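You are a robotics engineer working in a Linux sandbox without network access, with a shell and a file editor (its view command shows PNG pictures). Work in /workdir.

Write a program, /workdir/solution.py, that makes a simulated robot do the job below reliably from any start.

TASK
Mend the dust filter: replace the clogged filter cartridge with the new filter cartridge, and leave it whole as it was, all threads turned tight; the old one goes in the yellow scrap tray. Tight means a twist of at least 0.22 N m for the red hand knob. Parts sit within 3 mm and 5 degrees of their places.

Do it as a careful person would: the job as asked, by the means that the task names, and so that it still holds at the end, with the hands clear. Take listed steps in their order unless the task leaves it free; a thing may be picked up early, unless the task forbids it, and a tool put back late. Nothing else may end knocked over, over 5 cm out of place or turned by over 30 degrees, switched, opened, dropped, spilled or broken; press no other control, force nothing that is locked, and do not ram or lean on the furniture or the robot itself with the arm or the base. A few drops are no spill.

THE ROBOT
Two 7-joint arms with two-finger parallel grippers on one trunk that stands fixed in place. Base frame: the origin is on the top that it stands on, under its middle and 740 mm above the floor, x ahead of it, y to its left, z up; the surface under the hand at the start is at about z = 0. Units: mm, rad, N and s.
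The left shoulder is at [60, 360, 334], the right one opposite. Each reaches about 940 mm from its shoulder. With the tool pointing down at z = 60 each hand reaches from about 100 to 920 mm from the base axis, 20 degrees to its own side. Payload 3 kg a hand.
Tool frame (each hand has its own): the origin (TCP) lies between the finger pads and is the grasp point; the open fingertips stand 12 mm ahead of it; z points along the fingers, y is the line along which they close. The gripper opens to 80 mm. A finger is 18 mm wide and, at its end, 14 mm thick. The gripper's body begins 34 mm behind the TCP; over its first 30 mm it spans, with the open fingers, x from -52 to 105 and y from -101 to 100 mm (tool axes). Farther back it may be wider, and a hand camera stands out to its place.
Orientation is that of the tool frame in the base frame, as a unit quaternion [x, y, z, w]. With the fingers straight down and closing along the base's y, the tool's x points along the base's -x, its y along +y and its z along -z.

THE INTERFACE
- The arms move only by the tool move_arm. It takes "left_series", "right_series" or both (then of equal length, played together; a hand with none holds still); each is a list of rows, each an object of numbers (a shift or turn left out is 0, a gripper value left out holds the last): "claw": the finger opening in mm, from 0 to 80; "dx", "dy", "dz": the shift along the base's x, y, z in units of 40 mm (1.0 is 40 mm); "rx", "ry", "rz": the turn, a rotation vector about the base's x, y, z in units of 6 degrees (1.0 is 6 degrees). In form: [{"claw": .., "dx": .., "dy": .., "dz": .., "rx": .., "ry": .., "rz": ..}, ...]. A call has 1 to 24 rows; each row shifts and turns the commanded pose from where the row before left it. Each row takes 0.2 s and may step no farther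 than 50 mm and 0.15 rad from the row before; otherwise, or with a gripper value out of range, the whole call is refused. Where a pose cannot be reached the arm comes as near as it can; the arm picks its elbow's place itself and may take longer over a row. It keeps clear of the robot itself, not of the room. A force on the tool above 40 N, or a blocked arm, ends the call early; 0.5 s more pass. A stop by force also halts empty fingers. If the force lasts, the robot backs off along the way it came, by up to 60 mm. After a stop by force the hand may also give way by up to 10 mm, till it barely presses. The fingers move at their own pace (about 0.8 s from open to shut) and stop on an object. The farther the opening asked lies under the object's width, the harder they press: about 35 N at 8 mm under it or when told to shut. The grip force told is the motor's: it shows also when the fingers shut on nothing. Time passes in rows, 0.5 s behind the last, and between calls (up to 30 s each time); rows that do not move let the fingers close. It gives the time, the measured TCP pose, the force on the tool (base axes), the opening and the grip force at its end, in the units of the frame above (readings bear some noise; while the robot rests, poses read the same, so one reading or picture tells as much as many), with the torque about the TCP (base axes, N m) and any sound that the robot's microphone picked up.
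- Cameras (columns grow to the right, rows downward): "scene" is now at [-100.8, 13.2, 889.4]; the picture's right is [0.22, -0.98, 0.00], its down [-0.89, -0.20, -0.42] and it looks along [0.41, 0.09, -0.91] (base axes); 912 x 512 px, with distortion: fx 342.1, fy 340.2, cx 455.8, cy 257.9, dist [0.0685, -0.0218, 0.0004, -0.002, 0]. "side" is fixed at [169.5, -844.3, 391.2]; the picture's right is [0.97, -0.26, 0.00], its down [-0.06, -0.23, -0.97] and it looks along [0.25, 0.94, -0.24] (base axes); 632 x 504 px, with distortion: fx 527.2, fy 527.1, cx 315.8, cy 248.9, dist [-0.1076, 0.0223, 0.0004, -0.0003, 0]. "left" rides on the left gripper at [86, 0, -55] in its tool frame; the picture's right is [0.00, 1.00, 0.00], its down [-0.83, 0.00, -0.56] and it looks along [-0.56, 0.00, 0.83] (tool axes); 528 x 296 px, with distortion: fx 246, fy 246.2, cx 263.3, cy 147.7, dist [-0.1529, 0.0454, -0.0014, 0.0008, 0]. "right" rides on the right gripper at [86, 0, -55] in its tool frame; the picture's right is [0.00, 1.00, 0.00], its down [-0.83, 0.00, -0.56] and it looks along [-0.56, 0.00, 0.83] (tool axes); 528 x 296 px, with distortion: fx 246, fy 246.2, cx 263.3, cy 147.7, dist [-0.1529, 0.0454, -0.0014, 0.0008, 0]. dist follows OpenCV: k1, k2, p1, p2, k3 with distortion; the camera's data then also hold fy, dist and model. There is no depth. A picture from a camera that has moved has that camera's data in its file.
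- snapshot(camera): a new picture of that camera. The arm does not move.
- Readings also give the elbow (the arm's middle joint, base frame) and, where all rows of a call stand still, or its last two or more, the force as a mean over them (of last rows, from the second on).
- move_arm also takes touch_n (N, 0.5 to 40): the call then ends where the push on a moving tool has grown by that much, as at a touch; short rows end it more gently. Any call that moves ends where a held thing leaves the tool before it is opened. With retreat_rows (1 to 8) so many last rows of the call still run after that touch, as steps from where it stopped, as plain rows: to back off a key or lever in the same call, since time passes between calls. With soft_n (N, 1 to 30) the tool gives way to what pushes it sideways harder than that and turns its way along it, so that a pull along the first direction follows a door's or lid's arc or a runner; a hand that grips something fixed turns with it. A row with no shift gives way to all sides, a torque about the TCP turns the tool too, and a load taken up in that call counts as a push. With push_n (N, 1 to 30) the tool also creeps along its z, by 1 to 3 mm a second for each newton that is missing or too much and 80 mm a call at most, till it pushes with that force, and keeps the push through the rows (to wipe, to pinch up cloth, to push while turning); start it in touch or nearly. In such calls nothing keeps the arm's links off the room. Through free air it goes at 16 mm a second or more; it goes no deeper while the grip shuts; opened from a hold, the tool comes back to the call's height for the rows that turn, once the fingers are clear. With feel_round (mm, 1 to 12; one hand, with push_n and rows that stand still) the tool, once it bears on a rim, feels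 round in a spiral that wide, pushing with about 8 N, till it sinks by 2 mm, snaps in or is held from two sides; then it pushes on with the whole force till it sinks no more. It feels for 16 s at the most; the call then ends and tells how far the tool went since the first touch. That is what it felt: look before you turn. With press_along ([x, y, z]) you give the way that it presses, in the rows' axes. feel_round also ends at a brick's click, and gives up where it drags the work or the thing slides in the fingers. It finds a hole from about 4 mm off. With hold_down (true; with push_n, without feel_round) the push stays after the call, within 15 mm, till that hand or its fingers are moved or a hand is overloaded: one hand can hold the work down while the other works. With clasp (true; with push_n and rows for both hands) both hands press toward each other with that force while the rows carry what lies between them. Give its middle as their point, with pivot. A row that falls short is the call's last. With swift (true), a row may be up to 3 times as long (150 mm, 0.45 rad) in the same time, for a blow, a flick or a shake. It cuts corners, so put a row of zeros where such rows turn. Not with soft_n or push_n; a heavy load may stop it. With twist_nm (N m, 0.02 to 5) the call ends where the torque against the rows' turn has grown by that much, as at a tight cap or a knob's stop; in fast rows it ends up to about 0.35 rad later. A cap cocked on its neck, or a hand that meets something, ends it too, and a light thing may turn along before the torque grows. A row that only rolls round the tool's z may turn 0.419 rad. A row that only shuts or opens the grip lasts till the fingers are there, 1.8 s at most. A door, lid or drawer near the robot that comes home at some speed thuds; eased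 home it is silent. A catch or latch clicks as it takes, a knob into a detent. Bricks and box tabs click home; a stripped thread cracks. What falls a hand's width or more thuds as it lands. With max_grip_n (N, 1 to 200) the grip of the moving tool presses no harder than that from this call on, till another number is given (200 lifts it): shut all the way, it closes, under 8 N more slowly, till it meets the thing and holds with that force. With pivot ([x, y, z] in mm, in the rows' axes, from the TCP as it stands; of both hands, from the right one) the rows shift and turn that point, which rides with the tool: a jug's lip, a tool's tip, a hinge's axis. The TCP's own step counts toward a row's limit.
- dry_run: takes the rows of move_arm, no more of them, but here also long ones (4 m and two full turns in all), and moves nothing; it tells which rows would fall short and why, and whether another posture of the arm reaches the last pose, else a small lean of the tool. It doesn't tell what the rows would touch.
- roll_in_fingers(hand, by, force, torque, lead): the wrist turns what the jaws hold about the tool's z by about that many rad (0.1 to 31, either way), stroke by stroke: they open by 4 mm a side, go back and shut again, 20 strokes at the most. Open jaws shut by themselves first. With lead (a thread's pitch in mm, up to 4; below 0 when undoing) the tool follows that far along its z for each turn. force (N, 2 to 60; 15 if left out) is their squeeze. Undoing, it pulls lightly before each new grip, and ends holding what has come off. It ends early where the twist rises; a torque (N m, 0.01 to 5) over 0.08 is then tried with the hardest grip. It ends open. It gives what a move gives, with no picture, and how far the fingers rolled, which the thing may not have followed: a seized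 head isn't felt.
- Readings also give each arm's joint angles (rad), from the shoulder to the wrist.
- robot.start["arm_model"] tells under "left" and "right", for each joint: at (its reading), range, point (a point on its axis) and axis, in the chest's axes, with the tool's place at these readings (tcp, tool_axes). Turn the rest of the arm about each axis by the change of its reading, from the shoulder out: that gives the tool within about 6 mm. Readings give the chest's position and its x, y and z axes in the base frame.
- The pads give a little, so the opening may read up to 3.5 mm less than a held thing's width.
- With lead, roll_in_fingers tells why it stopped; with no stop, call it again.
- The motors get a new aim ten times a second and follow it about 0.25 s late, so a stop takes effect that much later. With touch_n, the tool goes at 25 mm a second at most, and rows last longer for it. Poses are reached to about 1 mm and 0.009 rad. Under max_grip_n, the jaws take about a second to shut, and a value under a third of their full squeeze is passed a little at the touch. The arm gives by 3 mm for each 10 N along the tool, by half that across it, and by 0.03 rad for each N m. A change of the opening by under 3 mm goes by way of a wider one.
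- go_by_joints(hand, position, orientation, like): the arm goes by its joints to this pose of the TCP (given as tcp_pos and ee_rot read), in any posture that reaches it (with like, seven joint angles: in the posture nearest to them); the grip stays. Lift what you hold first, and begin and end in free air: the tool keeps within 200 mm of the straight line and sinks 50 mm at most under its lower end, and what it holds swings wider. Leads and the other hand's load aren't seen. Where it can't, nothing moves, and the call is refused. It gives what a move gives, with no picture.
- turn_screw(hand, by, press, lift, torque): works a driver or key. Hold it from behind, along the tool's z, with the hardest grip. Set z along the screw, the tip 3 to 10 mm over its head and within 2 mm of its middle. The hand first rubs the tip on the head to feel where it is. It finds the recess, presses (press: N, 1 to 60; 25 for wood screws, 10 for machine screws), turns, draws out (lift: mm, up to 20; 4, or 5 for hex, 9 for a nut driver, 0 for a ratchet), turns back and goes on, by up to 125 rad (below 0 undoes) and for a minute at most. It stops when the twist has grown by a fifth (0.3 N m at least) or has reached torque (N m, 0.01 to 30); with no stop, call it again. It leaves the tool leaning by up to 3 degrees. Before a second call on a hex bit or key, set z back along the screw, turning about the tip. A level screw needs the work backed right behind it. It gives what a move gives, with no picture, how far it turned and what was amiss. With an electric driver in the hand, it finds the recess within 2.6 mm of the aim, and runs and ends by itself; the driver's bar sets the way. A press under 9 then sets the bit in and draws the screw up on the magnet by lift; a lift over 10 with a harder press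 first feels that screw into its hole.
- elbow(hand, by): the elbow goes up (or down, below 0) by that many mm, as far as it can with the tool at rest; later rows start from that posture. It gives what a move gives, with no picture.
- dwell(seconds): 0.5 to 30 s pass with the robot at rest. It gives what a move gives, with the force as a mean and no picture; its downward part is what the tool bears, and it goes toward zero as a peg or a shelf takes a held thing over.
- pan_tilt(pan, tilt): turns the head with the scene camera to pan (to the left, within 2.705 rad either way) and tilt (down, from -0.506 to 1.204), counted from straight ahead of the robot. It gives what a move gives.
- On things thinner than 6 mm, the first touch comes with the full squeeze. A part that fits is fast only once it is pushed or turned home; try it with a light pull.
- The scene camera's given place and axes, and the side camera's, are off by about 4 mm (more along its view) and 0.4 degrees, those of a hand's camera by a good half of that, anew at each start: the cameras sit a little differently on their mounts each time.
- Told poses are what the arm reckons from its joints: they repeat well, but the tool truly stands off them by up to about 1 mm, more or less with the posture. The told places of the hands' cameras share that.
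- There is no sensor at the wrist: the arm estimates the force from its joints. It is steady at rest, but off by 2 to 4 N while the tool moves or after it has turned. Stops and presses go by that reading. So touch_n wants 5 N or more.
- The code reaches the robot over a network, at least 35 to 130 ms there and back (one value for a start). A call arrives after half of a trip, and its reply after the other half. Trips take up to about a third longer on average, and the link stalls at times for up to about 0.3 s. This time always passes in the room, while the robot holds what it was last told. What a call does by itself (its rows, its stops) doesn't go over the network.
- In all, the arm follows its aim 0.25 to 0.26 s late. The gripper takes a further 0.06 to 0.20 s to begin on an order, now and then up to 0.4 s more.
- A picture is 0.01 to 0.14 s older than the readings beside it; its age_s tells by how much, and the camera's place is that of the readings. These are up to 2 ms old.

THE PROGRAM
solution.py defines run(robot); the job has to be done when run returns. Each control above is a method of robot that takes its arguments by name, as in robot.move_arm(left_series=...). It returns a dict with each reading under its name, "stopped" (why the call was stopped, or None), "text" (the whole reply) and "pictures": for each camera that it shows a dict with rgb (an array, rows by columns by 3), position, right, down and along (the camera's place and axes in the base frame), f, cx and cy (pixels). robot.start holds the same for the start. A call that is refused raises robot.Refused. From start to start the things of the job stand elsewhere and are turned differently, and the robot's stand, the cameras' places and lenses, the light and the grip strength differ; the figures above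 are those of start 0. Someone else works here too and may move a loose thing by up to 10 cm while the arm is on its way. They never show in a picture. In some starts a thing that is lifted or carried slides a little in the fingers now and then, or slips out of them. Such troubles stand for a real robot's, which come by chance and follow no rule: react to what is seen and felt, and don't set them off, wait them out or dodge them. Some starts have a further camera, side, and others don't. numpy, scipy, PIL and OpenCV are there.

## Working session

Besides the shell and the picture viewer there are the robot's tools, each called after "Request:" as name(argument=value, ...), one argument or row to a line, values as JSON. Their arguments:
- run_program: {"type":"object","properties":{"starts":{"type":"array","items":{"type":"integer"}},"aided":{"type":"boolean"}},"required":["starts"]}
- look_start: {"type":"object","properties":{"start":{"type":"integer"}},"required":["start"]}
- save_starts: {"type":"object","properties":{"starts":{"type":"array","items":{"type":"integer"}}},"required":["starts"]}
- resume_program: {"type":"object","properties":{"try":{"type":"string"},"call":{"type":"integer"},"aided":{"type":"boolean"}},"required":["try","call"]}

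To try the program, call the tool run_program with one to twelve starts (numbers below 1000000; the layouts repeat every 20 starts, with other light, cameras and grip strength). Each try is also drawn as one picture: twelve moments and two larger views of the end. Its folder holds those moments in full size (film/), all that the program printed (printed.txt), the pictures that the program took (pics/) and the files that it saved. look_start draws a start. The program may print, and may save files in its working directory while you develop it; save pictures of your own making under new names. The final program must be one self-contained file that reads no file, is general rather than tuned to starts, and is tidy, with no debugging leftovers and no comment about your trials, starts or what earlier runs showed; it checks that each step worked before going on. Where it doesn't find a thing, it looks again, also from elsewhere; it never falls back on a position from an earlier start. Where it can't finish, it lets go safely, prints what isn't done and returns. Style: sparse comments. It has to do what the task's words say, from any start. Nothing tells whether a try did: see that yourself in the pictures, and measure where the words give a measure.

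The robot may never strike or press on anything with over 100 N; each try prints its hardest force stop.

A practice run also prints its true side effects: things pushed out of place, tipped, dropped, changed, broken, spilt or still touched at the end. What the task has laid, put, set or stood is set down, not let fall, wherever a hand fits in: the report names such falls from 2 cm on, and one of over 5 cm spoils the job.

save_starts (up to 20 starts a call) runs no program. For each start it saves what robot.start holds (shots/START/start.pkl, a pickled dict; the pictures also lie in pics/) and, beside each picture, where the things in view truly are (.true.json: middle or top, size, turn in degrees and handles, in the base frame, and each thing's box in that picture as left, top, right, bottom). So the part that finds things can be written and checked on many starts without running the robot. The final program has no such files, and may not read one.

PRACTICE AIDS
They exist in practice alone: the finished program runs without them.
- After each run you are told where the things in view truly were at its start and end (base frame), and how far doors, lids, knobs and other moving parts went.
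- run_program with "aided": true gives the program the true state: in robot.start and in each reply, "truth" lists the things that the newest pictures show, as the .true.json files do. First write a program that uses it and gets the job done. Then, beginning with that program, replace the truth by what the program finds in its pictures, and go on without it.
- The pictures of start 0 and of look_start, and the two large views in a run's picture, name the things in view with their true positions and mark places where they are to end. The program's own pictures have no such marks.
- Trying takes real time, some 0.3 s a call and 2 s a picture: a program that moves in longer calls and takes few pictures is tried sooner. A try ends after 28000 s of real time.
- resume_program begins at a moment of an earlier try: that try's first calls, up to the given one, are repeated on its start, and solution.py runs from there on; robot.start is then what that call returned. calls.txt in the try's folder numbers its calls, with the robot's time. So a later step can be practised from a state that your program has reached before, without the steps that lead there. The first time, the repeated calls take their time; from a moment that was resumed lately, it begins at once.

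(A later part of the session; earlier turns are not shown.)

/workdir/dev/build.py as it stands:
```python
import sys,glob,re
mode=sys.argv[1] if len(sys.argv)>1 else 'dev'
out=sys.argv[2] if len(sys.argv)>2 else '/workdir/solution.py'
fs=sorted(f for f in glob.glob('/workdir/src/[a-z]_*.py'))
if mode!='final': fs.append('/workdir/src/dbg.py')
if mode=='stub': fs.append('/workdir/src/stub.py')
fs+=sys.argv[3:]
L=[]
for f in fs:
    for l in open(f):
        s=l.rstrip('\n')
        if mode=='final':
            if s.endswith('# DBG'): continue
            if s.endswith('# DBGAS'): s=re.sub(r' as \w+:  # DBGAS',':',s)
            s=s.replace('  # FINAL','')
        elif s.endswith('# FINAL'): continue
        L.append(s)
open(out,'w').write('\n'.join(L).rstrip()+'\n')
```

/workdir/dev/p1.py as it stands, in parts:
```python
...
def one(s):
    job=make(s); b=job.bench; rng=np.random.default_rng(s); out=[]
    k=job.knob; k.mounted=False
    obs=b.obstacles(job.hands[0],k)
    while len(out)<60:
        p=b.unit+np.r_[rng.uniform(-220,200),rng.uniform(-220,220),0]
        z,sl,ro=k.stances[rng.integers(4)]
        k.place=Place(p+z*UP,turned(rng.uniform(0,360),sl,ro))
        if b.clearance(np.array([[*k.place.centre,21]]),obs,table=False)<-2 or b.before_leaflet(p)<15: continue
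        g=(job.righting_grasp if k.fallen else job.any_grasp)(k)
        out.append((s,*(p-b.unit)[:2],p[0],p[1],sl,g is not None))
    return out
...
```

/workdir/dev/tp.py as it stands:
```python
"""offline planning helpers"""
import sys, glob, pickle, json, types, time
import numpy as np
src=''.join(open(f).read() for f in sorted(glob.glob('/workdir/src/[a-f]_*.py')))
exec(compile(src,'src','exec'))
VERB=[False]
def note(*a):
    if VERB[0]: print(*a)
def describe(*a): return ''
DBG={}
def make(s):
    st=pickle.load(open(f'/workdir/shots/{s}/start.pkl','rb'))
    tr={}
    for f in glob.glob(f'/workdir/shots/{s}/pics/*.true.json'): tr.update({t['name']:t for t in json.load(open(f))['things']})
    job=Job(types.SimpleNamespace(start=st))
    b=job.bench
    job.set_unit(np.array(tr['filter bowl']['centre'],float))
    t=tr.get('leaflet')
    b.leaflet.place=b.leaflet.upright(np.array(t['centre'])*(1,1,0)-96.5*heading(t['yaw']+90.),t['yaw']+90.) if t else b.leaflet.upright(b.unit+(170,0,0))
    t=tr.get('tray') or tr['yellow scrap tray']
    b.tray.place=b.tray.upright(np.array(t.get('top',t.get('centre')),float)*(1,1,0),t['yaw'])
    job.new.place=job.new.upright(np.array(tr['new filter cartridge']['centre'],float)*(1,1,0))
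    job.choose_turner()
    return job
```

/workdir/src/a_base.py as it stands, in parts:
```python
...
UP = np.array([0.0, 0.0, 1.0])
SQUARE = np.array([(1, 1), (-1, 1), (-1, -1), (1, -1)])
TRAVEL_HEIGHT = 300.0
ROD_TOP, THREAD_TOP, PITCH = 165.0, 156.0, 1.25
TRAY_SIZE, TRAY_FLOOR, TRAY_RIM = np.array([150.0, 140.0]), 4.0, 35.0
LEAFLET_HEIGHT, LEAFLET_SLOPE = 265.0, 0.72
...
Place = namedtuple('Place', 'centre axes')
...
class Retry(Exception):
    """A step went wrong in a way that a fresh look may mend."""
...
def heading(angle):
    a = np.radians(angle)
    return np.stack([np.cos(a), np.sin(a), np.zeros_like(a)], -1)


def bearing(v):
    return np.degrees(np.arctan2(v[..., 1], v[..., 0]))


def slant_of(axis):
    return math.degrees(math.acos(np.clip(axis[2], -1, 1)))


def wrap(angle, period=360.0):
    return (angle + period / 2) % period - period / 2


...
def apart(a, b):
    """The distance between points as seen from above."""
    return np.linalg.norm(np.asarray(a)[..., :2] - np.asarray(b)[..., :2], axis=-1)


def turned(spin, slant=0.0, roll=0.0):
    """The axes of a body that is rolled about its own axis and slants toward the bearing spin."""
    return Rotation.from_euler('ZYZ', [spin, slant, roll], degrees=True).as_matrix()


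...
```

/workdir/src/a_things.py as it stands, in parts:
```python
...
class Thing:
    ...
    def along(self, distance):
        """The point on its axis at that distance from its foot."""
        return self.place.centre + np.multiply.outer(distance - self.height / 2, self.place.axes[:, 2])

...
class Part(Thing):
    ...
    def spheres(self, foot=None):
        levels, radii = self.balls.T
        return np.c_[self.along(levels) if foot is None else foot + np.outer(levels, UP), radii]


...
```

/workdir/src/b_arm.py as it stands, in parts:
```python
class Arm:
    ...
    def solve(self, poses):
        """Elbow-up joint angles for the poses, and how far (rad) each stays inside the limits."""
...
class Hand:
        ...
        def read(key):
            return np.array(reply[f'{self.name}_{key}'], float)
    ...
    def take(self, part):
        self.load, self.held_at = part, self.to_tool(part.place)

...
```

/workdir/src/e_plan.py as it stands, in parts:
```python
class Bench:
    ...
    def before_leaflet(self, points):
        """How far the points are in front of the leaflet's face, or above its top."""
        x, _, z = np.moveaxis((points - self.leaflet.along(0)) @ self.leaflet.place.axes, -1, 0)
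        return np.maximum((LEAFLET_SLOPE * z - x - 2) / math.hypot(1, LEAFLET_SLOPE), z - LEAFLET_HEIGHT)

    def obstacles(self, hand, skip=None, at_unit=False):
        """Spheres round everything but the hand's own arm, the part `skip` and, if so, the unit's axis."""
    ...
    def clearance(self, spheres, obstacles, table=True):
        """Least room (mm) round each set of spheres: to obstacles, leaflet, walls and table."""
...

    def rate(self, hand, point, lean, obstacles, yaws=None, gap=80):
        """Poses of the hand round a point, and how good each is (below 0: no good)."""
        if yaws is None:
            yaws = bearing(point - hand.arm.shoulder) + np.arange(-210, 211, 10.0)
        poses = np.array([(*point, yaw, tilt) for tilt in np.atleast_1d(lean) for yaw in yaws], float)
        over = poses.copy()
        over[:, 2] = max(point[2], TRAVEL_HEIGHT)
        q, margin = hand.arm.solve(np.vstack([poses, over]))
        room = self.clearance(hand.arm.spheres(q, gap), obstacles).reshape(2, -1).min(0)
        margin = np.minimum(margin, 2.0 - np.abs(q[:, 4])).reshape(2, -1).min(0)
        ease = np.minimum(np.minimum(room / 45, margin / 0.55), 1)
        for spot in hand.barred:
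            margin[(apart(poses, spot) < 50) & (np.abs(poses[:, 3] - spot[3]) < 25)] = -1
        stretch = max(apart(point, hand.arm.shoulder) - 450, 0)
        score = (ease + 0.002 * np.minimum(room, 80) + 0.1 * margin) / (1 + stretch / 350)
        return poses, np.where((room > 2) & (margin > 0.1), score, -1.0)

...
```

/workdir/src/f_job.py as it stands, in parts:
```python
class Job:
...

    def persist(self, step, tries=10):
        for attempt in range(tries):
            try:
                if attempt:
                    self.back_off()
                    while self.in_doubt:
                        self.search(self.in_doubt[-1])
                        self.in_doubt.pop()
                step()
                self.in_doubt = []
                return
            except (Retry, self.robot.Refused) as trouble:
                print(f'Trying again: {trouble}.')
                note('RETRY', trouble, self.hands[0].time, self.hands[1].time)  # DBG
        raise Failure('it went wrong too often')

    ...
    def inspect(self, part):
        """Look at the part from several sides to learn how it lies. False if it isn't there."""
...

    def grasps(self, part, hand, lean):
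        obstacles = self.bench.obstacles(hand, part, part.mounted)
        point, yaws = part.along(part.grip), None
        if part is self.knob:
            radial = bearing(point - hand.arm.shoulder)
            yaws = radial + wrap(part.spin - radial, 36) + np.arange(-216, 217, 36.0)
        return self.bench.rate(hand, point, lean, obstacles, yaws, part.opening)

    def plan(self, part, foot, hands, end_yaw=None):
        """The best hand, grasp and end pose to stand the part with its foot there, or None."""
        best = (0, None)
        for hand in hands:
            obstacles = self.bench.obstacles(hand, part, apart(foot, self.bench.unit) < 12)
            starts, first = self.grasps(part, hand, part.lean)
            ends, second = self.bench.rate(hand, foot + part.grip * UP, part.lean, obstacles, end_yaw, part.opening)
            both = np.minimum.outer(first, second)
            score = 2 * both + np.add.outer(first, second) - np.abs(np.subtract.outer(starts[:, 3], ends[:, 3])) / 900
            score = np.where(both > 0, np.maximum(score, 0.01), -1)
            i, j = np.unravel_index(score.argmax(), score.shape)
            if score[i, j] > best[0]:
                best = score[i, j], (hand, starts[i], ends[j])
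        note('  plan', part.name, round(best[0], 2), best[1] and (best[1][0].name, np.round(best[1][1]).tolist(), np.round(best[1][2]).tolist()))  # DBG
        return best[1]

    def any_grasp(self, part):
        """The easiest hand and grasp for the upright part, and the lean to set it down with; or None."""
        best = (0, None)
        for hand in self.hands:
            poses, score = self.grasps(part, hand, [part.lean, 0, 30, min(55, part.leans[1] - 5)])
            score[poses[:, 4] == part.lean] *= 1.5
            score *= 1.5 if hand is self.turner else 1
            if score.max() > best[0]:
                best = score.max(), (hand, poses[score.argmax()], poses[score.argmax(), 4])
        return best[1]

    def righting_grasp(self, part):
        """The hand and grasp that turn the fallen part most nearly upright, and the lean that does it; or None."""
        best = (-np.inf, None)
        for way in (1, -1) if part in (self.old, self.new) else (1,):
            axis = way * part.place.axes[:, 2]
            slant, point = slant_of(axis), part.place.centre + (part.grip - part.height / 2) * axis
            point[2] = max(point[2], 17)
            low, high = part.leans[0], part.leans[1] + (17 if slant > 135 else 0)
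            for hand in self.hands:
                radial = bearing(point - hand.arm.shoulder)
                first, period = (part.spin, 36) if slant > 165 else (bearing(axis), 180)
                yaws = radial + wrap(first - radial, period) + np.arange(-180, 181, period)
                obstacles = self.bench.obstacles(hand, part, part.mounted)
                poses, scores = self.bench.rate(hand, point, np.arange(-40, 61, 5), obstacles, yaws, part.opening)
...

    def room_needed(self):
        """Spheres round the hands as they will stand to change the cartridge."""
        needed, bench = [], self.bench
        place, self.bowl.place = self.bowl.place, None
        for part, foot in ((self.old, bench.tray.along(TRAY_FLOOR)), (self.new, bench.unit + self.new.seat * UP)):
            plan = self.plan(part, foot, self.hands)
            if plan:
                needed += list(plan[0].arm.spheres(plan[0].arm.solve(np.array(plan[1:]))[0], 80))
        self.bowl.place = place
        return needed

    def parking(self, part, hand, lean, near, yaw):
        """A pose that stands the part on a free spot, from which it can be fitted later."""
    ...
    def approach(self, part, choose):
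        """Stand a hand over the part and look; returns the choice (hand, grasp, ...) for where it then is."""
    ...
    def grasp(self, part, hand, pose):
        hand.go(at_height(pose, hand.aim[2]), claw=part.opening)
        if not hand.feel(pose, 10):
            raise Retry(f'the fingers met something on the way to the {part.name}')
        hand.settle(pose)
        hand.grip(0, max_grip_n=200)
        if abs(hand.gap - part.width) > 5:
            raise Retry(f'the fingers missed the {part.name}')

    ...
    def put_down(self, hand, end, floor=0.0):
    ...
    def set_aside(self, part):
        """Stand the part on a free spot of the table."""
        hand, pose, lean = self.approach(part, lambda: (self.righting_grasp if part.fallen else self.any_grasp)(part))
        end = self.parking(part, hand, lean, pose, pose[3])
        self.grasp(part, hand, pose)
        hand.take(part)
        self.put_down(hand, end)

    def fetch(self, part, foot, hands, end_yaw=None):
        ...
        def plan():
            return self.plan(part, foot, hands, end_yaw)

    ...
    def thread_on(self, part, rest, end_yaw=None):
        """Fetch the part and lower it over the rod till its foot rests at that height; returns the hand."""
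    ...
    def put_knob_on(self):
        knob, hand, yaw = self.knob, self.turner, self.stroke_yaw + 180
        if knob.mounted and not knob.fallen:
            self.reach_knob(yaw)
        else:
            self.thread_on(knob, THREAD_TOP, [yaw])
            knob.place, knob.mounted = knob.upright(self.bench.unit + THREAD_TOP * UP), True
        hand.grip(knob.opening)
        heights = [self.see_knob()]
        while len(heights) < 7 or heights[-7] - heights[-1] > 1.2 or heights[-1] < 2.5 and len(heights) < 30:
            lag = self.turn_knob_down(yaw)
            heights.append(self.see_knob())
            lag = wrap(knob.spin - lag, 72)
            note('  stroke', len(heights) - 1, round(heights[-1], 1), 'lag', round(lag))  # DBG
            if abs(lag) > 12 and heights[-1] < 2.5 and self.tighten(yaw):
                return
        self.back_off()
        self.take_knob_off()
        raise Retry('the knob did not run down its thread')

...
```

View /workdir/v/a.png

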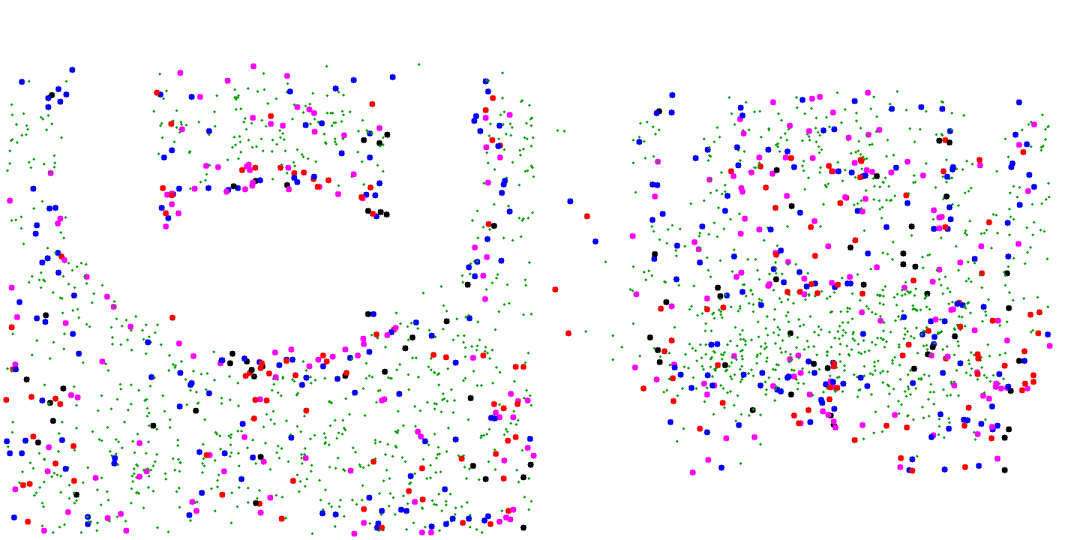

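```bash
cd /workdir/dev; cat > p2.py <<'E'
from tp import *
from multiprocessing import Pool
def one(s):
    job=make(s); b=job.bench; rng=np.random.default_rng(s); out=[]
    k=job.knob; k.mounted=False
    obs=b.obstacles(job.hands[0],k)
    while len(out)<25:
        p=b.unit+np.r_[rng.uniform(-220,200),rng.uniform(-220,220),0]
        k.place=Place(p+16*UP,turned(0))
        if b.clearance(np.array([[*k.place.centre,21]]),obs,table=False)<-2 or b.before_leaflet(p)<15: continue
        res=[]
        for gap,over in ((63,300),(54,300),(54,220),(0,300)):
            best=-99
            for h in job.hands:
                o=b.obstacles(h,k); pt=p+(17 if gap else 40)*UP
                yaws=bearing(pt-h.arm.shoulder)+np.arange(-216,217,18.)
                poses=np.array([(*pt,y,l) for l in (-22,-10,0,15,30,45,60) for y in yaws]); ov=poses.copy(); ov[:,2]=over
                if gap!=54 or over==220:
                    pass
                q,m=h.arm.solve(np.vstack([poses,ov]))
                room=b.clearance(h.arm.spheres(q,gap),o).reshape(2,-1).min(0)
                m=np.minimum(m,2-np.abs(q[:,4])).reshape(2,-1).min(0)
                best=max(best,np.where(m>0.1,room,-99).max())
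            res.append(best)
        out.append((s,*(p-b.unit)[:2],p[0],p[1],*res))
    return out
if __name__=='__main__':
    with Pool(2) as P: R=np.array(sum(P.map(one,range(0,20,2)),[]),float)
    for th in (2,-2,-6): print(th,(R[:,5:]>th).mean(0).round(2))
    np.set_printoptions(suppress=True,linewidth=150)
    print(R[R[:,6]<2].round().astype(int))
E
time OMP_NUM_THREADS=1 OPENBLAS_NUM_THREADS=1 python3 p2.py
```

```text
2 [0.84 0.86 0.84 0.97]
-2 [0.89 0.9  0.89 0.98]
-6 [0.92 0.93 0.92 0.98]
[[   0   79  190  406  202   -3    0    0   16]
 [   2  122 -180  349 -218   -1   -1   -1   22]
 [   2 -141 -196   86 -234   -8   -8   -8   11]
 [   2  -75    5  152  -33  -11  -11  -11   -6]
 [   2 -178 -203   49 -241   -8   -8   -8   12]
 [   2   75  -19  302  -57   -2    0    0    7]
 [   2  -49 -134  178 -172   -3    1    1    9]
 [   2 -212  147   15  109    1    1   -2   -7]
 [   2   69   24  296  -14   -3   -2   -2    7]
 [   2 -216  144   11  106   -3   -3    1   -6]
 [   4  125  -99  402  -87    1    0    0   17]
 [   6 -218   85   59   47    0    0    0   12]
 [   8  -83  214  244  326  -13  -12  -13   17]
 [  10  127  191  354  153    1    2    2   22]
 [  10 -101   47  126    9   -3   -3   -3    0]
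 [  10 -155 -110   72 -148  -10  -10  -10    7]
 [  10 -163 -110   64 -148  -10   -8  -10    7]
 [  10   63   81  290   43   -3    1    1   22]
 [  10   46  -97  273 -135  -14  -11  -11   11]
 [  10 -142   -5   85  -43  -14  -14  -14   -9]
 [  12  124 -175  451 -263   -2   -2   -2   18]
 [  14 -140 -139  137 -227  -19  -16  -20    4]
 [  14   59  -96  336 -184   -5   -4   -4   19]
 [  14   55   82  332   -6   -8   -4   -4   24]
 [  14 -200 -119   77 -207   -8   -8  -11    1]
 [  14 -218 -155   59 -243  -13   -9  -17   -3]
 [  14 -192 -119   85 -207  -16  -14  -20    4]
 [  14  -88   -2  189  -90   -1    2    2   10]
 [  14 -201 -114   76 -202   -8   -8  -12    6]
 [  14 -188 -152   89 -240  -35  -35  -39  -33]
 [  14 -112 -187  165 -275   -8   -8   -8   28]
 [  18 -167 -213   60 -251   -8   -8   -8    7]
 [  18 -198 -210   29 -248   -8   -8   -8    8]
 [  18   62   82  289   44   -4    0    0   19]
 [  18 -200 -203   27 -241   -8   -8   -8   16]]
real	1m39.179s
user	2m35.705s
sys	0m5.728s
```

```bash
cd /workdir; python3 - <<'E'
s=open('src/f_job.py').read()
a=s.index('    def grasps(self'); b=s.index('    def room_needed')
new='''    def plan(self, part, foot, hands, end_yaw=None):
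        """The best hand, grasp and end pose to stand the upright part with its foot there, or None."""
        bench, best = self.bench, (0, None)
        for hand in hands:
            starts, first = bench.rate(hand, part.along(part.grip), part.lean, bench.obstacles(hand, part, part.mounted),
                                       *((part.spin, 36) if part is self.knob else ()), gap=part.opening)
            ends, second = bench.rate(hand, foot + part.grip * UP, part.lean,
                                      bench.obstacles(hand, part, apart(foot, bench.unit) < 12), gap=part.opening)
            if end_yaw is not None:
                second[np.abs(ends[:, 3] - end_yaw) > 1] = -1
            both = np.minimum.outer(first, second)
            score = 2 * both + np.add.outer(first, second) - np.abs(np.subtract.outer(starts[:, 3], ends[:, 3])) / 900
            score = np.where(both > 0, np.maximum(score, 0.01), -1)
            i, j = np.unravel_index(score.argmax(), score.shape)
            if score[i, j] > best[0]:
                best = score[i, j], (hand, starts[i], ends[j])
        note('  plan', part.name, round(best[0], 2), best[1] and (best[1][0].name, np.round(best[1][1]).tolist(), np.round(best[1][2]).tolist()))  # DBG
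        return best[1]

    def loose_grasp(self, part):
        """The hand and grasp for the part however it lies, and the lean that stands it most nearly upright; or None."""
        best = (-np.inf, None)
        for way in (1, -1) if part.fallen and part in (self.old, self.new) else (1,):
            axis = way * part.place.axes[:, 2]
            slant, point = slant_of(axis), part.place.centre + (part.grip - part.height / 2) * axis
            point[2] = max(point[2], 17)
            sideways = 9 < slant < 165
            line, period = (bearing(axis), 180) if sideways else (part.spin, 36 if part is self.knob else 18)
            low, high = part.leans[0], part.leans[1] + (17 if slant > 135 else 0)
            for hand in self.hands:
                obstacles = self.bench.obstacles(hand, part, part.mounted)
                poses, scores = self.bench.rate(hand, point, LEANS, obstacles, line, 18, gap=part.opening)
                for pose, score in zip(poses[scores > 0], scores[scores > 0]):
                    askew = abs(wrap(pose[3] - line, period))
                    toward = heading(pose[3]) @ axis > 0 if sideways else pose[4] > 10
                    upright = pose[4] + part.fallen * (-slant if toward else slant)
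                    lean = np.clip(upright if askew < 20 else pose[4], low, high)
                    worth = min(score, 0.9) - max(abs(upright - lean) - 8, 0) / 25 - askew / 60
                    worth += 0.1 * (hand is self.turner) - abs(lean - part.lean) / 200
                    if worth > best[0] and (part is self.knob or askew < 20 and abs(upright - lean) < 30):
                        best = worth, (hand, pose, lean)
        note('  loose', part.name, round(best[0], 2), best[1] and (best[1][0].name, np.round(best[1][1]).tolist(), best[1][2]))  # DBG
        return best[1]

'''
s=s[:a]+new+s[b:]
s=s.replace('''        hand, pose, lean = self.approach(part, lambda: (self.righting_grasp if part.fallen else self.any_grasp)(part))
        end = self.parking(part, hand, lean, pose, pose[3])
        self.grasp(part, hand, pose)
        hand.take(part)
        self.put_down(hand, end)
''','''        fallen = part.fallen
        hand, pose, lean = self.approach(part, lambda: self.loose_grasp(part))
        end = self.parking(part, hand, lean, pose, pose[3])
        self.grasp(part, hand, pose)
        hand.take(part)
        self.put_down(hand, end)
        if fallen and (not self.inspect(part) or part.fallen):
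            raise Retry(f'the {part.name} does not stand upright yet')
''')
s=s.replace("if abs(hand.gap - part.width) > 5:","if abs(hand.gap - part.width) > (22 if part.fallen else 5):")
s=s.replace("tries=10","tries=12")
s=s.replace("self.thread_on(knob, THREAD_TOP, [yaw])","self.thread_on(knob, THREAD_TOP, yaw)")
s=s.replace("""            ends, second = bench.rate(hand, foot + part.grip * UP, part.lean,
                                      bench.obstacles(hand, part, apart(foot, bench.unit) < 12), gap=part.opening)
""","""            ends, second = bench.rate(hand, foot + part.grip * UP, part.lean,
                                      bench.obstacles(hand, part, apart(foot, bench.unit) < 12), end_yaw, gap=part.opening)
""")
open('src/f_job.py','w').write(s)
s=open('src/e_plan.py').read()
a='''    def rate(self, hand, point, lean, obstacles, yaws=None, gap=80):
        """Poses of the hand round a point, and how good each is (below 0: no good)."""
        if yaws is None:
            yaws = bearing(point - hand.arm.shoulder) + np.arange(-210, 211, 10.0)
'''
b='''    def rate(self, hand, point, lean, obstacles, yaw=None, step=10, gap=80):
        """Poses round a point, at whole steps from that yaw, and how good each is (below 0: no good)."""
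        radial = bearing(point - hand.arm.shoulder)
        yaws = radial + (0 if yaw is None else wrap(yaw - radial, step)) + step * np.arange(-(216 // step), 216 // step + 1)
'''
assert a in s
open('src/e_plan.py','w').write(s.replace(a,b))
s=open('src/a_base.py').read()
s=s.replace("TRAVEL_HEIGHT = 300.0\n","TRAVEL_HEIGHT = 300.0\nLEANS = (-35, -20, -10, 0, 15, 30, 45, 55, 62)\n")
open('src/a_base.py','w').write(s)
E
grep -n "rate(" src/*.py
cd dev; sed -i 's/g=(job.righting_grasp if k.fallen else job.any_grasp)(k)/g=job.loose_grasp(k)/; s/while len(out)<60/while len(out)<16/; s/Pool(8)/Pool(2)/' p1.py; time OMP_NUM_THREADS=1 OPENBLAS_NUM_THREADS=1 python3 p1.py
```

```text
src/b_arm.py:26:        for i, (point, axis) in enumerate(zip(self.points, self.axes)):
src/d_vision.py:68:def calibrate(top, sightings):
src/e_plan.py:53:    def rate(self, hand, point, lean, obstacles, yaw=None, step=10, gap=80):
src/e_plan.py:74:            poses, score = self.rate(hand, point, lean, obstacles)
src/f_job.py:198:            for i, pose in enumerate(bench.lookouts(hand, bench.unit + 207 * UP)[::-1]):
src/f_job.py:208:        top, errors = calibrate(place.centre + knob.height / 2 * UP, sightings)
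src/f_job.py:242:            starts, first = bench.rate(hand, part.along(part.grip), part.lean, bench.obstacles(hand, part, part.mounted),
src/f_job.py:244:            ends, second = bench.rate(hand, foot + part.grip * UP, part.lean,
src/f_job.py:269:                poses, scores = self.bench.rate(hand, point, LEANS, obstacles, line, 18, gap=part.opening)
src/f_job.py:300:        for rank, spot in enumerate(self.bench.free_spots(part, taker, near, keep_clear)[:40]):
src/f_job.py:301:            poses, score = self.bench.rate(hand, spot + height * UP, lean, obstacles, gap=part.opening)
src/f_job.py:475:            poses, score = self.bench.rate(hand, self.knob.along(self.knob.grip), 0, obstacles)
src/f_job.py:584:    for index, (name, step) in enumerate(steps):
0 0.8372093023255814
44 0.8313253012048193
90 0.875
180 0.9240506329113924
real	0m34.485s
user	1m1.243s
sys	0m2.023s
```

```bash
cd /workdir; python3 - <<'E'
s=open('src/f_job.py').read()
s=s.replace('''        best = (-np.inf, None)
        for way in (1, -1) if part.fallen and part in (self.old, self.new) else (1,):''','''        best, cartridge = (-np.inf, None), part in (self.old, self.new)
        leans = [part.lean] if cartridge and part.mounted else LEANS
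        for way in (1, -1) if cartridge and part.fallen else (1,):''')
s=s.replace("self.bench.rate(hand, point, LEANS, obstacles","self.bench.rate(hand, point, leans, obstacles")
open('src/f_job.py','w').write(s)
E
python3 dev/build.py dev; python3 -m pyflakes solution.py 2>&1 | head
cat > dev/p3.py <<'E'
from tp import *
for s in range(0,20):
    job=make(s); b=job.bench
    job.knob.place=job.knob.upright(b.unit+(-110,-60,0)); job.knob.mounted=False
    g=job.loose_grasp(job.bowl)
    p=job.plan(job.knob,b.unit+THREAD_TOP*UP,[job.turner],job.stroke_yaw+180)
    print(s,job.turner.name,round(job.stroke_yaw),g[0].name,g[1][3:].round(),g[2],p and (p[1][3:].round(),p[2][3:].round()))
E
cd dev; python3 p3.py
```

```text
python3.13: No module named pyflakes
0 right 9 right [-72.  30.] 30.0 (array([36.,  0.]), array([189.,   0.]))
1 right 1 right [-36.  30.] 30.0 None
2 right 18 right [ 0. 30.] 30.0 None
3 right 6 right [ 0. 30.] 30.0 None
4 right 15 right [-54.  30.] 30.0 (array([36.,  0.]), array([195.,   0.]))
5 right 1 right [-36.  30.] 30.0 None
6 right 11 right [-18.  30.] 30.0 None
7 right 1 right [-36.  30.] 30.0 None
8 right 15 right [-54.  30.] 30.0 (array([0., 0.]), array([195.,   0.]))
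9 right 9 right [-72.  30.] 30.0 (array([36.,  0.]), array([189.,   0.]))
10 right 18 right [ 0. 30.] 30.0 None
11 right 5 right [-54.  30.] 30.0 None
12 right 1 right [-36.  30.] 30.0 None
13 right 1 right [-36.  30.] 30.0 None
14 right 6 right [ 0. 30.] 30.0 None
15 right 9 right [-72.  30.] 30.0 (array([36.,  0.]), array([189.,   0.]))
16 right 9 right [-72.  30.] 30.0 (array([36.,  0.]), array([189.,   0.]))
17 right 9 right [-72.  30.] 30.0 (array([36.,  0.]), array([189.,   0.]))
18 right 18 right [ 0. 30.] 30.0 None
19 right 9 right [-72.  30.] 30.0 (array([36.,  0.]), array([189.,   0.]))
```

Request:
run_program(
  starts=[40,41,42,43,44,45,46,47,48,49,52,53],
  aided=true,
)

```text
start 40: the program ran to its end; ended at 474 s after 269 calls; force stops 0; side effects: none; picture: runs/022_start40/film.png
truly, at the start (base frame, mm): new filter cartridge middle [254.0, -293.0, 38.0], turned -88.0 degrees; filter bowl middle [327.0, 12.0, 94.0], turned -90.0 degrees; red hand knob middle [327.0, 11.0, 160.0], turned -90.0 degrees; clogged filter cartridge middle [327.0, 12.0, 78.0], turned -90.0 degrees; tray top [316.0, 268.0, 4.0], turned -107.0 degrees; yellow scrap tray middle [316.0, 268.0, 18.0], turned -107.0 degrees; leaflet middle [608.0, -29.0, 133.0], turned -91.0 degrees
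truly, at the end (base frame, mm): new filter cartridge middle [328.0, 12.0, 78.0], turned -92.0 degrees; filter bowl middle [326.0, 12.0, 94.0], turned 42.0 degrees; red hand knob middle [326.0, 11.0, 160.0], turned -138.0 degrees; clogged filter cartridge middle [314.0, 267.0, 42.0], turned -88.0 degrees; tray top [316.0, 268.0, 4.0], turned -107.0 degrees; yellow scrap tray middle [316.0, 268.0, 18.0], turned -107.0 degrees
Trying again: the fingers missed the bowl.
The knob is tight: it bore 0.58 N m.
The filter is mended.
473.9

start 41: the program ran to its end; ended at 525 s after 310 calls; force stops 0; side effects: none; picture: runs/022_start41/film.png
truly, at the start (base frame, mm): new filter cartridge middle [278.0, -199.0, 38.0], turned 142.0 degrees; filter bowl middle [327.0, -88.0, 94.0], turned -90.0 degrees; red hand knob middle [327.0, -89.0, 160.0], turned -90.0 degrees; clogged filter cartridge middle [327.0, -88.0, 78.0], turned -90.0 degrees; tray top [180.0, 151.0, 4.0], turned -62.0 degrees; leaflet middle [600.0, -138.0, 133.0], turned -94.0 degrees
truly, at the end (base frame, mm): new filter cartridge middle [327.0, -88.0, 78.0], turned 131.0 degrees; filter bowl middle [327.0, -87.0, 94.0], turned -58.0 degrees; red hand knob middle [327.0, -89.0, 160.0], turned -103.0 degrees; clogged filter cartridge middle [180.0, 153.0, 42.0], turned -91.0 degrees; tray top [180.0, 151.0, 4.0], turned -62.0 degrees
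Trying again: the new cartridge slipped out of the fingers.
Trying again: the bowl slipped out of the fingers.
Trying again: the fingers missed the bowl.
The knob is tight: it bore 0.37 N m.
The filter is mended.
524.6

start 42: the program ran to its end; ended at 400 s after 238 calls; force stops 0; side effects: none; picture: runs/022_start42/film.png
truly, at the start (base frame, mm): new filter cartridge middle [199.0, -266.0, 38.0], turned 57.0 degrees; filter bowl middle [227.0, -38.0, 94.0], turned -90.0 degrees; red hand knob middle [227.0, -39.0, 160.0], turned -90.0 degrees; clogged filter cartridge middle [227.0, -38.0, 78.0], turned -90.0 degrees; tray top [282.0, 290.0, 4.0], turned -51.0 degrees; leaflet middle [487.0, -158.0, 133.0], turned -87.0 degrees
truly, at the end (base frame, mm): new filter cartridge middle [227.0, -38.0, 78.0], turned 45.0 degrees; filter bowl middle [227.0, -38.0, 94.0], turned -98.0 degrees; red hand knob middle [226.0, -39.0, 160.0], turned -117.0 degrees; clogged filter cartridge middle [283.0, 293.0, 42.0], turned -135.0 degrees; tray top [282.0, 290.0, 4.0], turned -51.0 degrees; yellow scrap tray middle [282.0, 290.0, 18.0], turned -51.0 degrees; leaflet middle [487.0, -158.0, 133.0], turned -87.0 degrees
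The knob is tight: it bore 0.43 N m.
The filter is mended.
399.7

start 43: the program ran to its end; ended at 474 s after 269 calls; force stops 0; side effects: none; picture: runs/022_start43/film.png
truly, at the start (base frame, mm): new filter cartridge middle [193.0, -229.0, 38.0], turned 124.0 degrees; filter bowl middle [277.0, -88.0, 94.0], turned -90.0 degrees; red hand knob middle [277.0, -89.0, 160.0], turned -90.0 degrees; clogged filter cartridge middle [277.0, -88.0, 78.0], turned -90.0 degrees; tray top [139.0, 177.0, 4.0], turned -52.0 degrees; leaflet middle [531.0, -177.0, 133.0], turned -95.0 degrees
truly, at the end (base frame, mm): new filter cartridge middle [278.0, -88.0, 78.0], turned 122.0 degrees; filter bowl middle [277.0, -88.0, 94.0], turned -25.0 degrees; red hand knob middle [278.0, -87.0, 160.0], turned 47.0 degrees; clogged filter cartridge middle [144.0, 176.0, 42.0], turned -162.0 degrees; tray top [139.0, 177.0, 4.0], turned -52.0 degrees; leaflet middle [531.0, -177.0, 133.0], turned -95.0 degrees
Trying again: the bowl slipped out of the fingers.
The knob is tight: it bore 0.63 N m.
The filter is mended.
474.4

start 44: the program ran to its end; ended at 392 s after 225 calls; force stops 0; side effects: none; picture: runs/022_start44/film.png
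truly, at the start (base frame, mm): new filter cartridge middle [247.0, -203.0, 38.0], turned 90.0 degrees; filter bowl middle [277.0, 12.0, 94.0], turned -90.0 degrees; red hand knob middle [277.0, 11.0, 160.0], turned -90.0 degrees; clogged filter cartridge middle [277.0, 12.0, 78.0], turned -90.0 degrees; tray top [127.0, 155.0, 4.0], turned -95.0 degrees; leaflet middle [550.0, 111.0, 133.0], turned -93.0 degrees
truly, at the end (base frame, mm): new filter cartridge middle [277.0, 12.0, 78.0], turned 91.0 degrees; filter bowl middle [277.0, 12.0, 94.0], turned 24.0 degrees; red hand knob middle [276.0, 11.0, 160.0], turned -127.0 degrees; clogged filter cartridge middle [127.0, 150.0, 42.0], turned -114.0 degrees; tray top [127.0, 155.0, 4.0], turned -95.0 degrees
The knob is tight: it bore 0.69 N m.
The filter is mended.
391.5

start 45: the program ran to its end; ended at 404 s after 237 calls; force stops 0; side effects: none; picture: runs/022_start45/film.png
truly, at the start (base frame, mm): new filter cartridge middle [208.0, -281.0, 38.0], turned 143.0 degrees; filter bowl middle [327.0, -88.0, 94.0], turned -90.0 degrees; red hand knob middle [327.0, -89.0, 160.0], turned -90.0 degrees; clogged filter cartridge middle [327.0, -88.0, 78.0], turned -90.0 degrees; tray top [249.0, 175.0, 4.0], turned -118.0 degrees; leaflet middle [577.0, -199.0, 133.0], turned -91.0 degrees
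truly, at the end (base frame, mm): new filter cartridge middle [328.0, -88.0, 78.0], turned 140.0 degrees; filter bowl middle [328.0, -88.0, 94.0], turned -19.0 degrees; red hand knob middle [326.0, -89.0, 160.0], turned -139.0 degrees; clogged filter cartridge middle [252.0, 174.0, 42.0], turned -135.0 degrees; tray top [249.0, 175.0, 4.0], turned -118.0 degrees; leaflet middle [577.0, -199.0, 133.0], turned -91.0 degrees; yellow scrap tray middle [249.0, 175.0, 18.0], turned -118.0 degrees
The knob is tight: it bore 0.54 N m.
The filter is mended.
403.5

start 46: the program ran to its end; ended at 571 s after 347 calls; force stops 0; side effects: none; picture: runs/022_start46/film.png
truly, at the start (base frame, mm): new filter cartridge middle [243.0, -328.0, 38.0], turned -129.0 degrees; filter bowl middle [277.0, -38.0, 94.0], turned -90.0 degrees; red hand knob middle [277.0, -39.0, 160.0], turned -90.0 degrees; clogged filter cartridge middle [277.0, -38.0, 78.0], turned -90.0 degrees; tray top [292.0, 247.0, 4.0], turned -88.0 degrees; leaflet middle [552.0, -62.0, 133.0], turned -91.0 degrees
truly, at the end (base frame, mm): new filter cartridge middle [277.0, -38.0, 78.0], turned -120.0 degrees; filter bowl middle [277.0, -38.0, 94.0], turned -29.0 degrees; red hand knob middle [276.0, -39.0, 160.0], turned -129.0 degrees; clogged filter cartridge middle [292.0, 248.0, 42.0], turned -98.0 degrees; tray top [292.0, 247.0, 4.0], turned -88.0 degrees; yellow scrap tray middle [292.0, 247.0, 18.0], turned -88.0 degrees
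Trying again: the clogged cartridge slipped out of the fingers.
Trying again: the fingers missed the bowl.
Trying again: the bowl slipped out of the fingers.
The knob is tight: it bore 0.49 N m.
The filter is mended.
571.2

start 47: the program ran to its end; ended at 697 s after 451 calls; force stops 0; side effects: none; picture: runs/022_start47/film.png
truly, at the start (base frame, mm): new filter cartridge middle [314.0, -463.0, 38.0], turned -164.0 degrees; filter bowl middle [327.0, -88.0, 94.0], turned -90.0 degrees; red hand knob middle [327.0, -89.0, 160.0], turned -90.0 degrees; clogged filter cartridge middle [327.0, -88.0, 78.0], turned -90.0 degrees; leaflet middle [596.0, -63.0, 133.0], turned -87.0 degrees
truly, at the end (base frame, mm): new filter cartridge middle [327.0, -88.0, 78.0], turned -119.0 degrees; filter bowl middle [324.0, -86.0, 101.0], turned -31.0 degrees; red hand knob middle [206.0, -9.0, 12.0], turned -178.0 degrees; clogged filter cartridge middle [240.0, 161.0, 42.0], turned -89.0 degrees; tray top [238.0, 159.0, 4.0], turned -67.0 degrees
Trying again: the new cartridge slipped out of the fingers.
Trying again: the bowl does not sit as it should.
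Trying again: the bowl does not sit as it should.
Trying again: the bowl does not sit as it should.
Trying again: the bowl slipped out of the fingers.
Trying again: the bowl is not as it was left.
Trying again: the bowl is not as it was left.
Trying again: the bowl is not as it was left.
Trying again: the bowl is not as it was left.
Trying again: the bowl is not as it was left.
Trying again: the bowl is not as it was left.
Trying again: the bowl is not as it was left.
Trying again: the bowl is not as it was left.
Stopped: it went wrong too often. Not done: put the bowl back; screw the knob on and tighten it; clear the hands.

start 48: the program ran to its end; ended at 454 s after 253 calls; force stops 0; side effects: none; picture: runs/022_start48/film.png
truly, at the start (base frame, mm): new filter cartridge middle [190.0, -194.0, 38.0], turned 104.0 degrees; filter bowl middle [327.0, 112.0, 94.0], turned -90.0 degrees; red hand knob middle [327.0, 111.0, 160.0], turned -90.0 degrees; clogged filter cartridge middle [327.0, 112.0, 78.0], turned -90.0 degrees; tray top [329.0, 418.0, 4.0], turned -68.0 degrees; leaflet middle [607.0, 169.0, 133.0], turned -89.0 degrees
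truly, at the end (base frame, mm): new filter cartridge middle [327.0, 112.0, 78.0], turned 82.0 degrees; filter bowl middle [327.0, 112.0, 94.0], turned -50.0 degrees; red hand knob middle [327.0, 111.0, 160.0], turned -114.0 degrees; clogged filter cartridge middle [334.0, 420.0, 42.0], turned -85.0 degrees; tray top [329.0, 418.0, 4.0], turned -68.0 degrees; yellow scrap tray middle [329.0, 418.0, 18.0], turned -68.0 degrees
The knob is tight: it bore 0.44 N m.
The filter is mended.
454.1

start 49: the program ran to its end; ended at 836 s after 448 calls; force stops 0; side effects: none; picture: runs/022_start49/film.png
truly, at the start (base frame, mm): new filter cartridge middle [337.0, -219.0, 38.0], turned -62.0 degrees; filter bowl middle [327.0, 12.0, 94.0], turned -90.0 degrees; red hand knob middle [327.0, 11.0, 160.0], turned -90.0 degrees; clogged filter cartridge middle [327.0, 12.0, 78.0], turned -90.0 degrees; tray top [219.0, 235.0, 4.0], turned -128.0 degrees; leaflet middle [588.0, -43.0, 133.0], turned -98.0 degrees
truly, at the end (base frame, mm): new filter cartridge middle [327.0, 13.0, 78.0], turned -63.0 degrees; filter bowl middle [25.0, -201.0, 39.0], turned 164.0 degrees; red hand knob middle [166.0, 32.0, 12.0], turned -71.0 degrees; clogged filter cartridge middle [221.0, 236.0, 42.0], turned -86.0 degrees; tray top [219.0, 235.0, 4.0], turned -128.0 degrees; yellow scrap tray middle [219.0, 235.0, 18.0], turned -128.0 degrees
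Trying again: the bowl slipped out of the fingers.
Trying again: the fingers met something on the way to the bowl.
Trying again: the fingers met something on the way to the bowl.
Trying again: the fingers met something on the way to the bowl.
Trying again: the fingers met something on the way to the bowl.
Trying again: the fingers met something on the way to the bowl.
Trying again: the fingers met something on the way to the bowl.
Trying again: the fingers met something on the way to the bowl.
Trying again: the fingers met something on the way to the bowl.
Trying again: the fingers met something on the way to the bowl.
Trying again: the fingers met something on the way to the bowl.
Trying again: the fingers met something on the way to the bowl.
Trying again: the fingers met something on the way to the bowl.
Stopped: it went wrong too often. Not done: put the bowl back; screw the knob on and tighten it; clear the hands.

start 52: the program ran to its end; ended at 447 s after 261 calls; force stops 0; side effects: none; picture: runs/022_start52/film.png
truly, at the start (base frame, mm): new filter cartridge middle [43.0, -160.0, 38.0], turned 171.0 degrees; filter bowl middle [327.0, -88.0, 94.0], turned -90.0 degrees; red hand knob middle [327.0, -89.0, 160.0], turned -90.0 degrees; clogged filter cartridge middle [327.0, -88.0, 78.0], turned -90.0 degrees; leaflet middle [583.0, -217.0, 133.0], turned -94.0 degrees
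truly, at the end (base frame, mm): new filter cartridge middle [327.0, -88.0, 78.0], turned -136.0 degrees; filter bowl middle [328.0, -88.0, 94.0], turned -42.0 degrees; red hand knob middle [327.0, -87.0, 160.0], turned 76.0 degrees; clogged filter cartridge middle [244.0, 157.0, 42.0], turned -89.0 degrees; tray top [246.0, 157.0, 4.0], turned -60.0 degrees; leaflet middle [583.0, -217.0, 133.0], turned -94.0 degrees
Trying again: the new cartridge slipped out of the fingers.
The knob is tight: it bore 0.53 N m.
The filter is mended.
446.6

start 53: the program ran to its end; ended at 469 s after 270 calls; force stops 0; side effects: none; picture: runs/022_start53/film.png
truly, at the start (base frame, mm): new filter cartridge middle [265.0, -215.0, 38.0], turned 87.0 degrees; filter bowl middle [327.0, -88.0, 94.0], turned -90.0 degrees; red hand knob middle [327.0, -89.0, 160.0], turned -90.0 degrees; clogged filter cartridge middle [327.0, -88.0, 78.0], turned -90.0 degrees; tray top [232.0, 179.0, 4.0], turned -83.0 degrees; leaflet middle [614.0, -76.0, 133.0], turned -89.0 degrees
truly, at the end (base frame, mm): new filter cartridge middle [327.0, -89.0, 78.0], turned 87.0 degrees; filter bowl middle [327.0, -89.0, 94.0], turned -37.0 degrees; red hand knob middle [326.0, -89.0, 160.0], turned -143.0 degrees; clogged filter cartridge middle [232.0, 180.0, 42.0], turned -113.0 degrees; tray top [232.0, 179.0, 4.0], turned -83.0 degrees
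Trying again: the knob slipped out of the fingers.
The knob is tight: it bore 0.57 N m.
The filter is mended.
469.1
```

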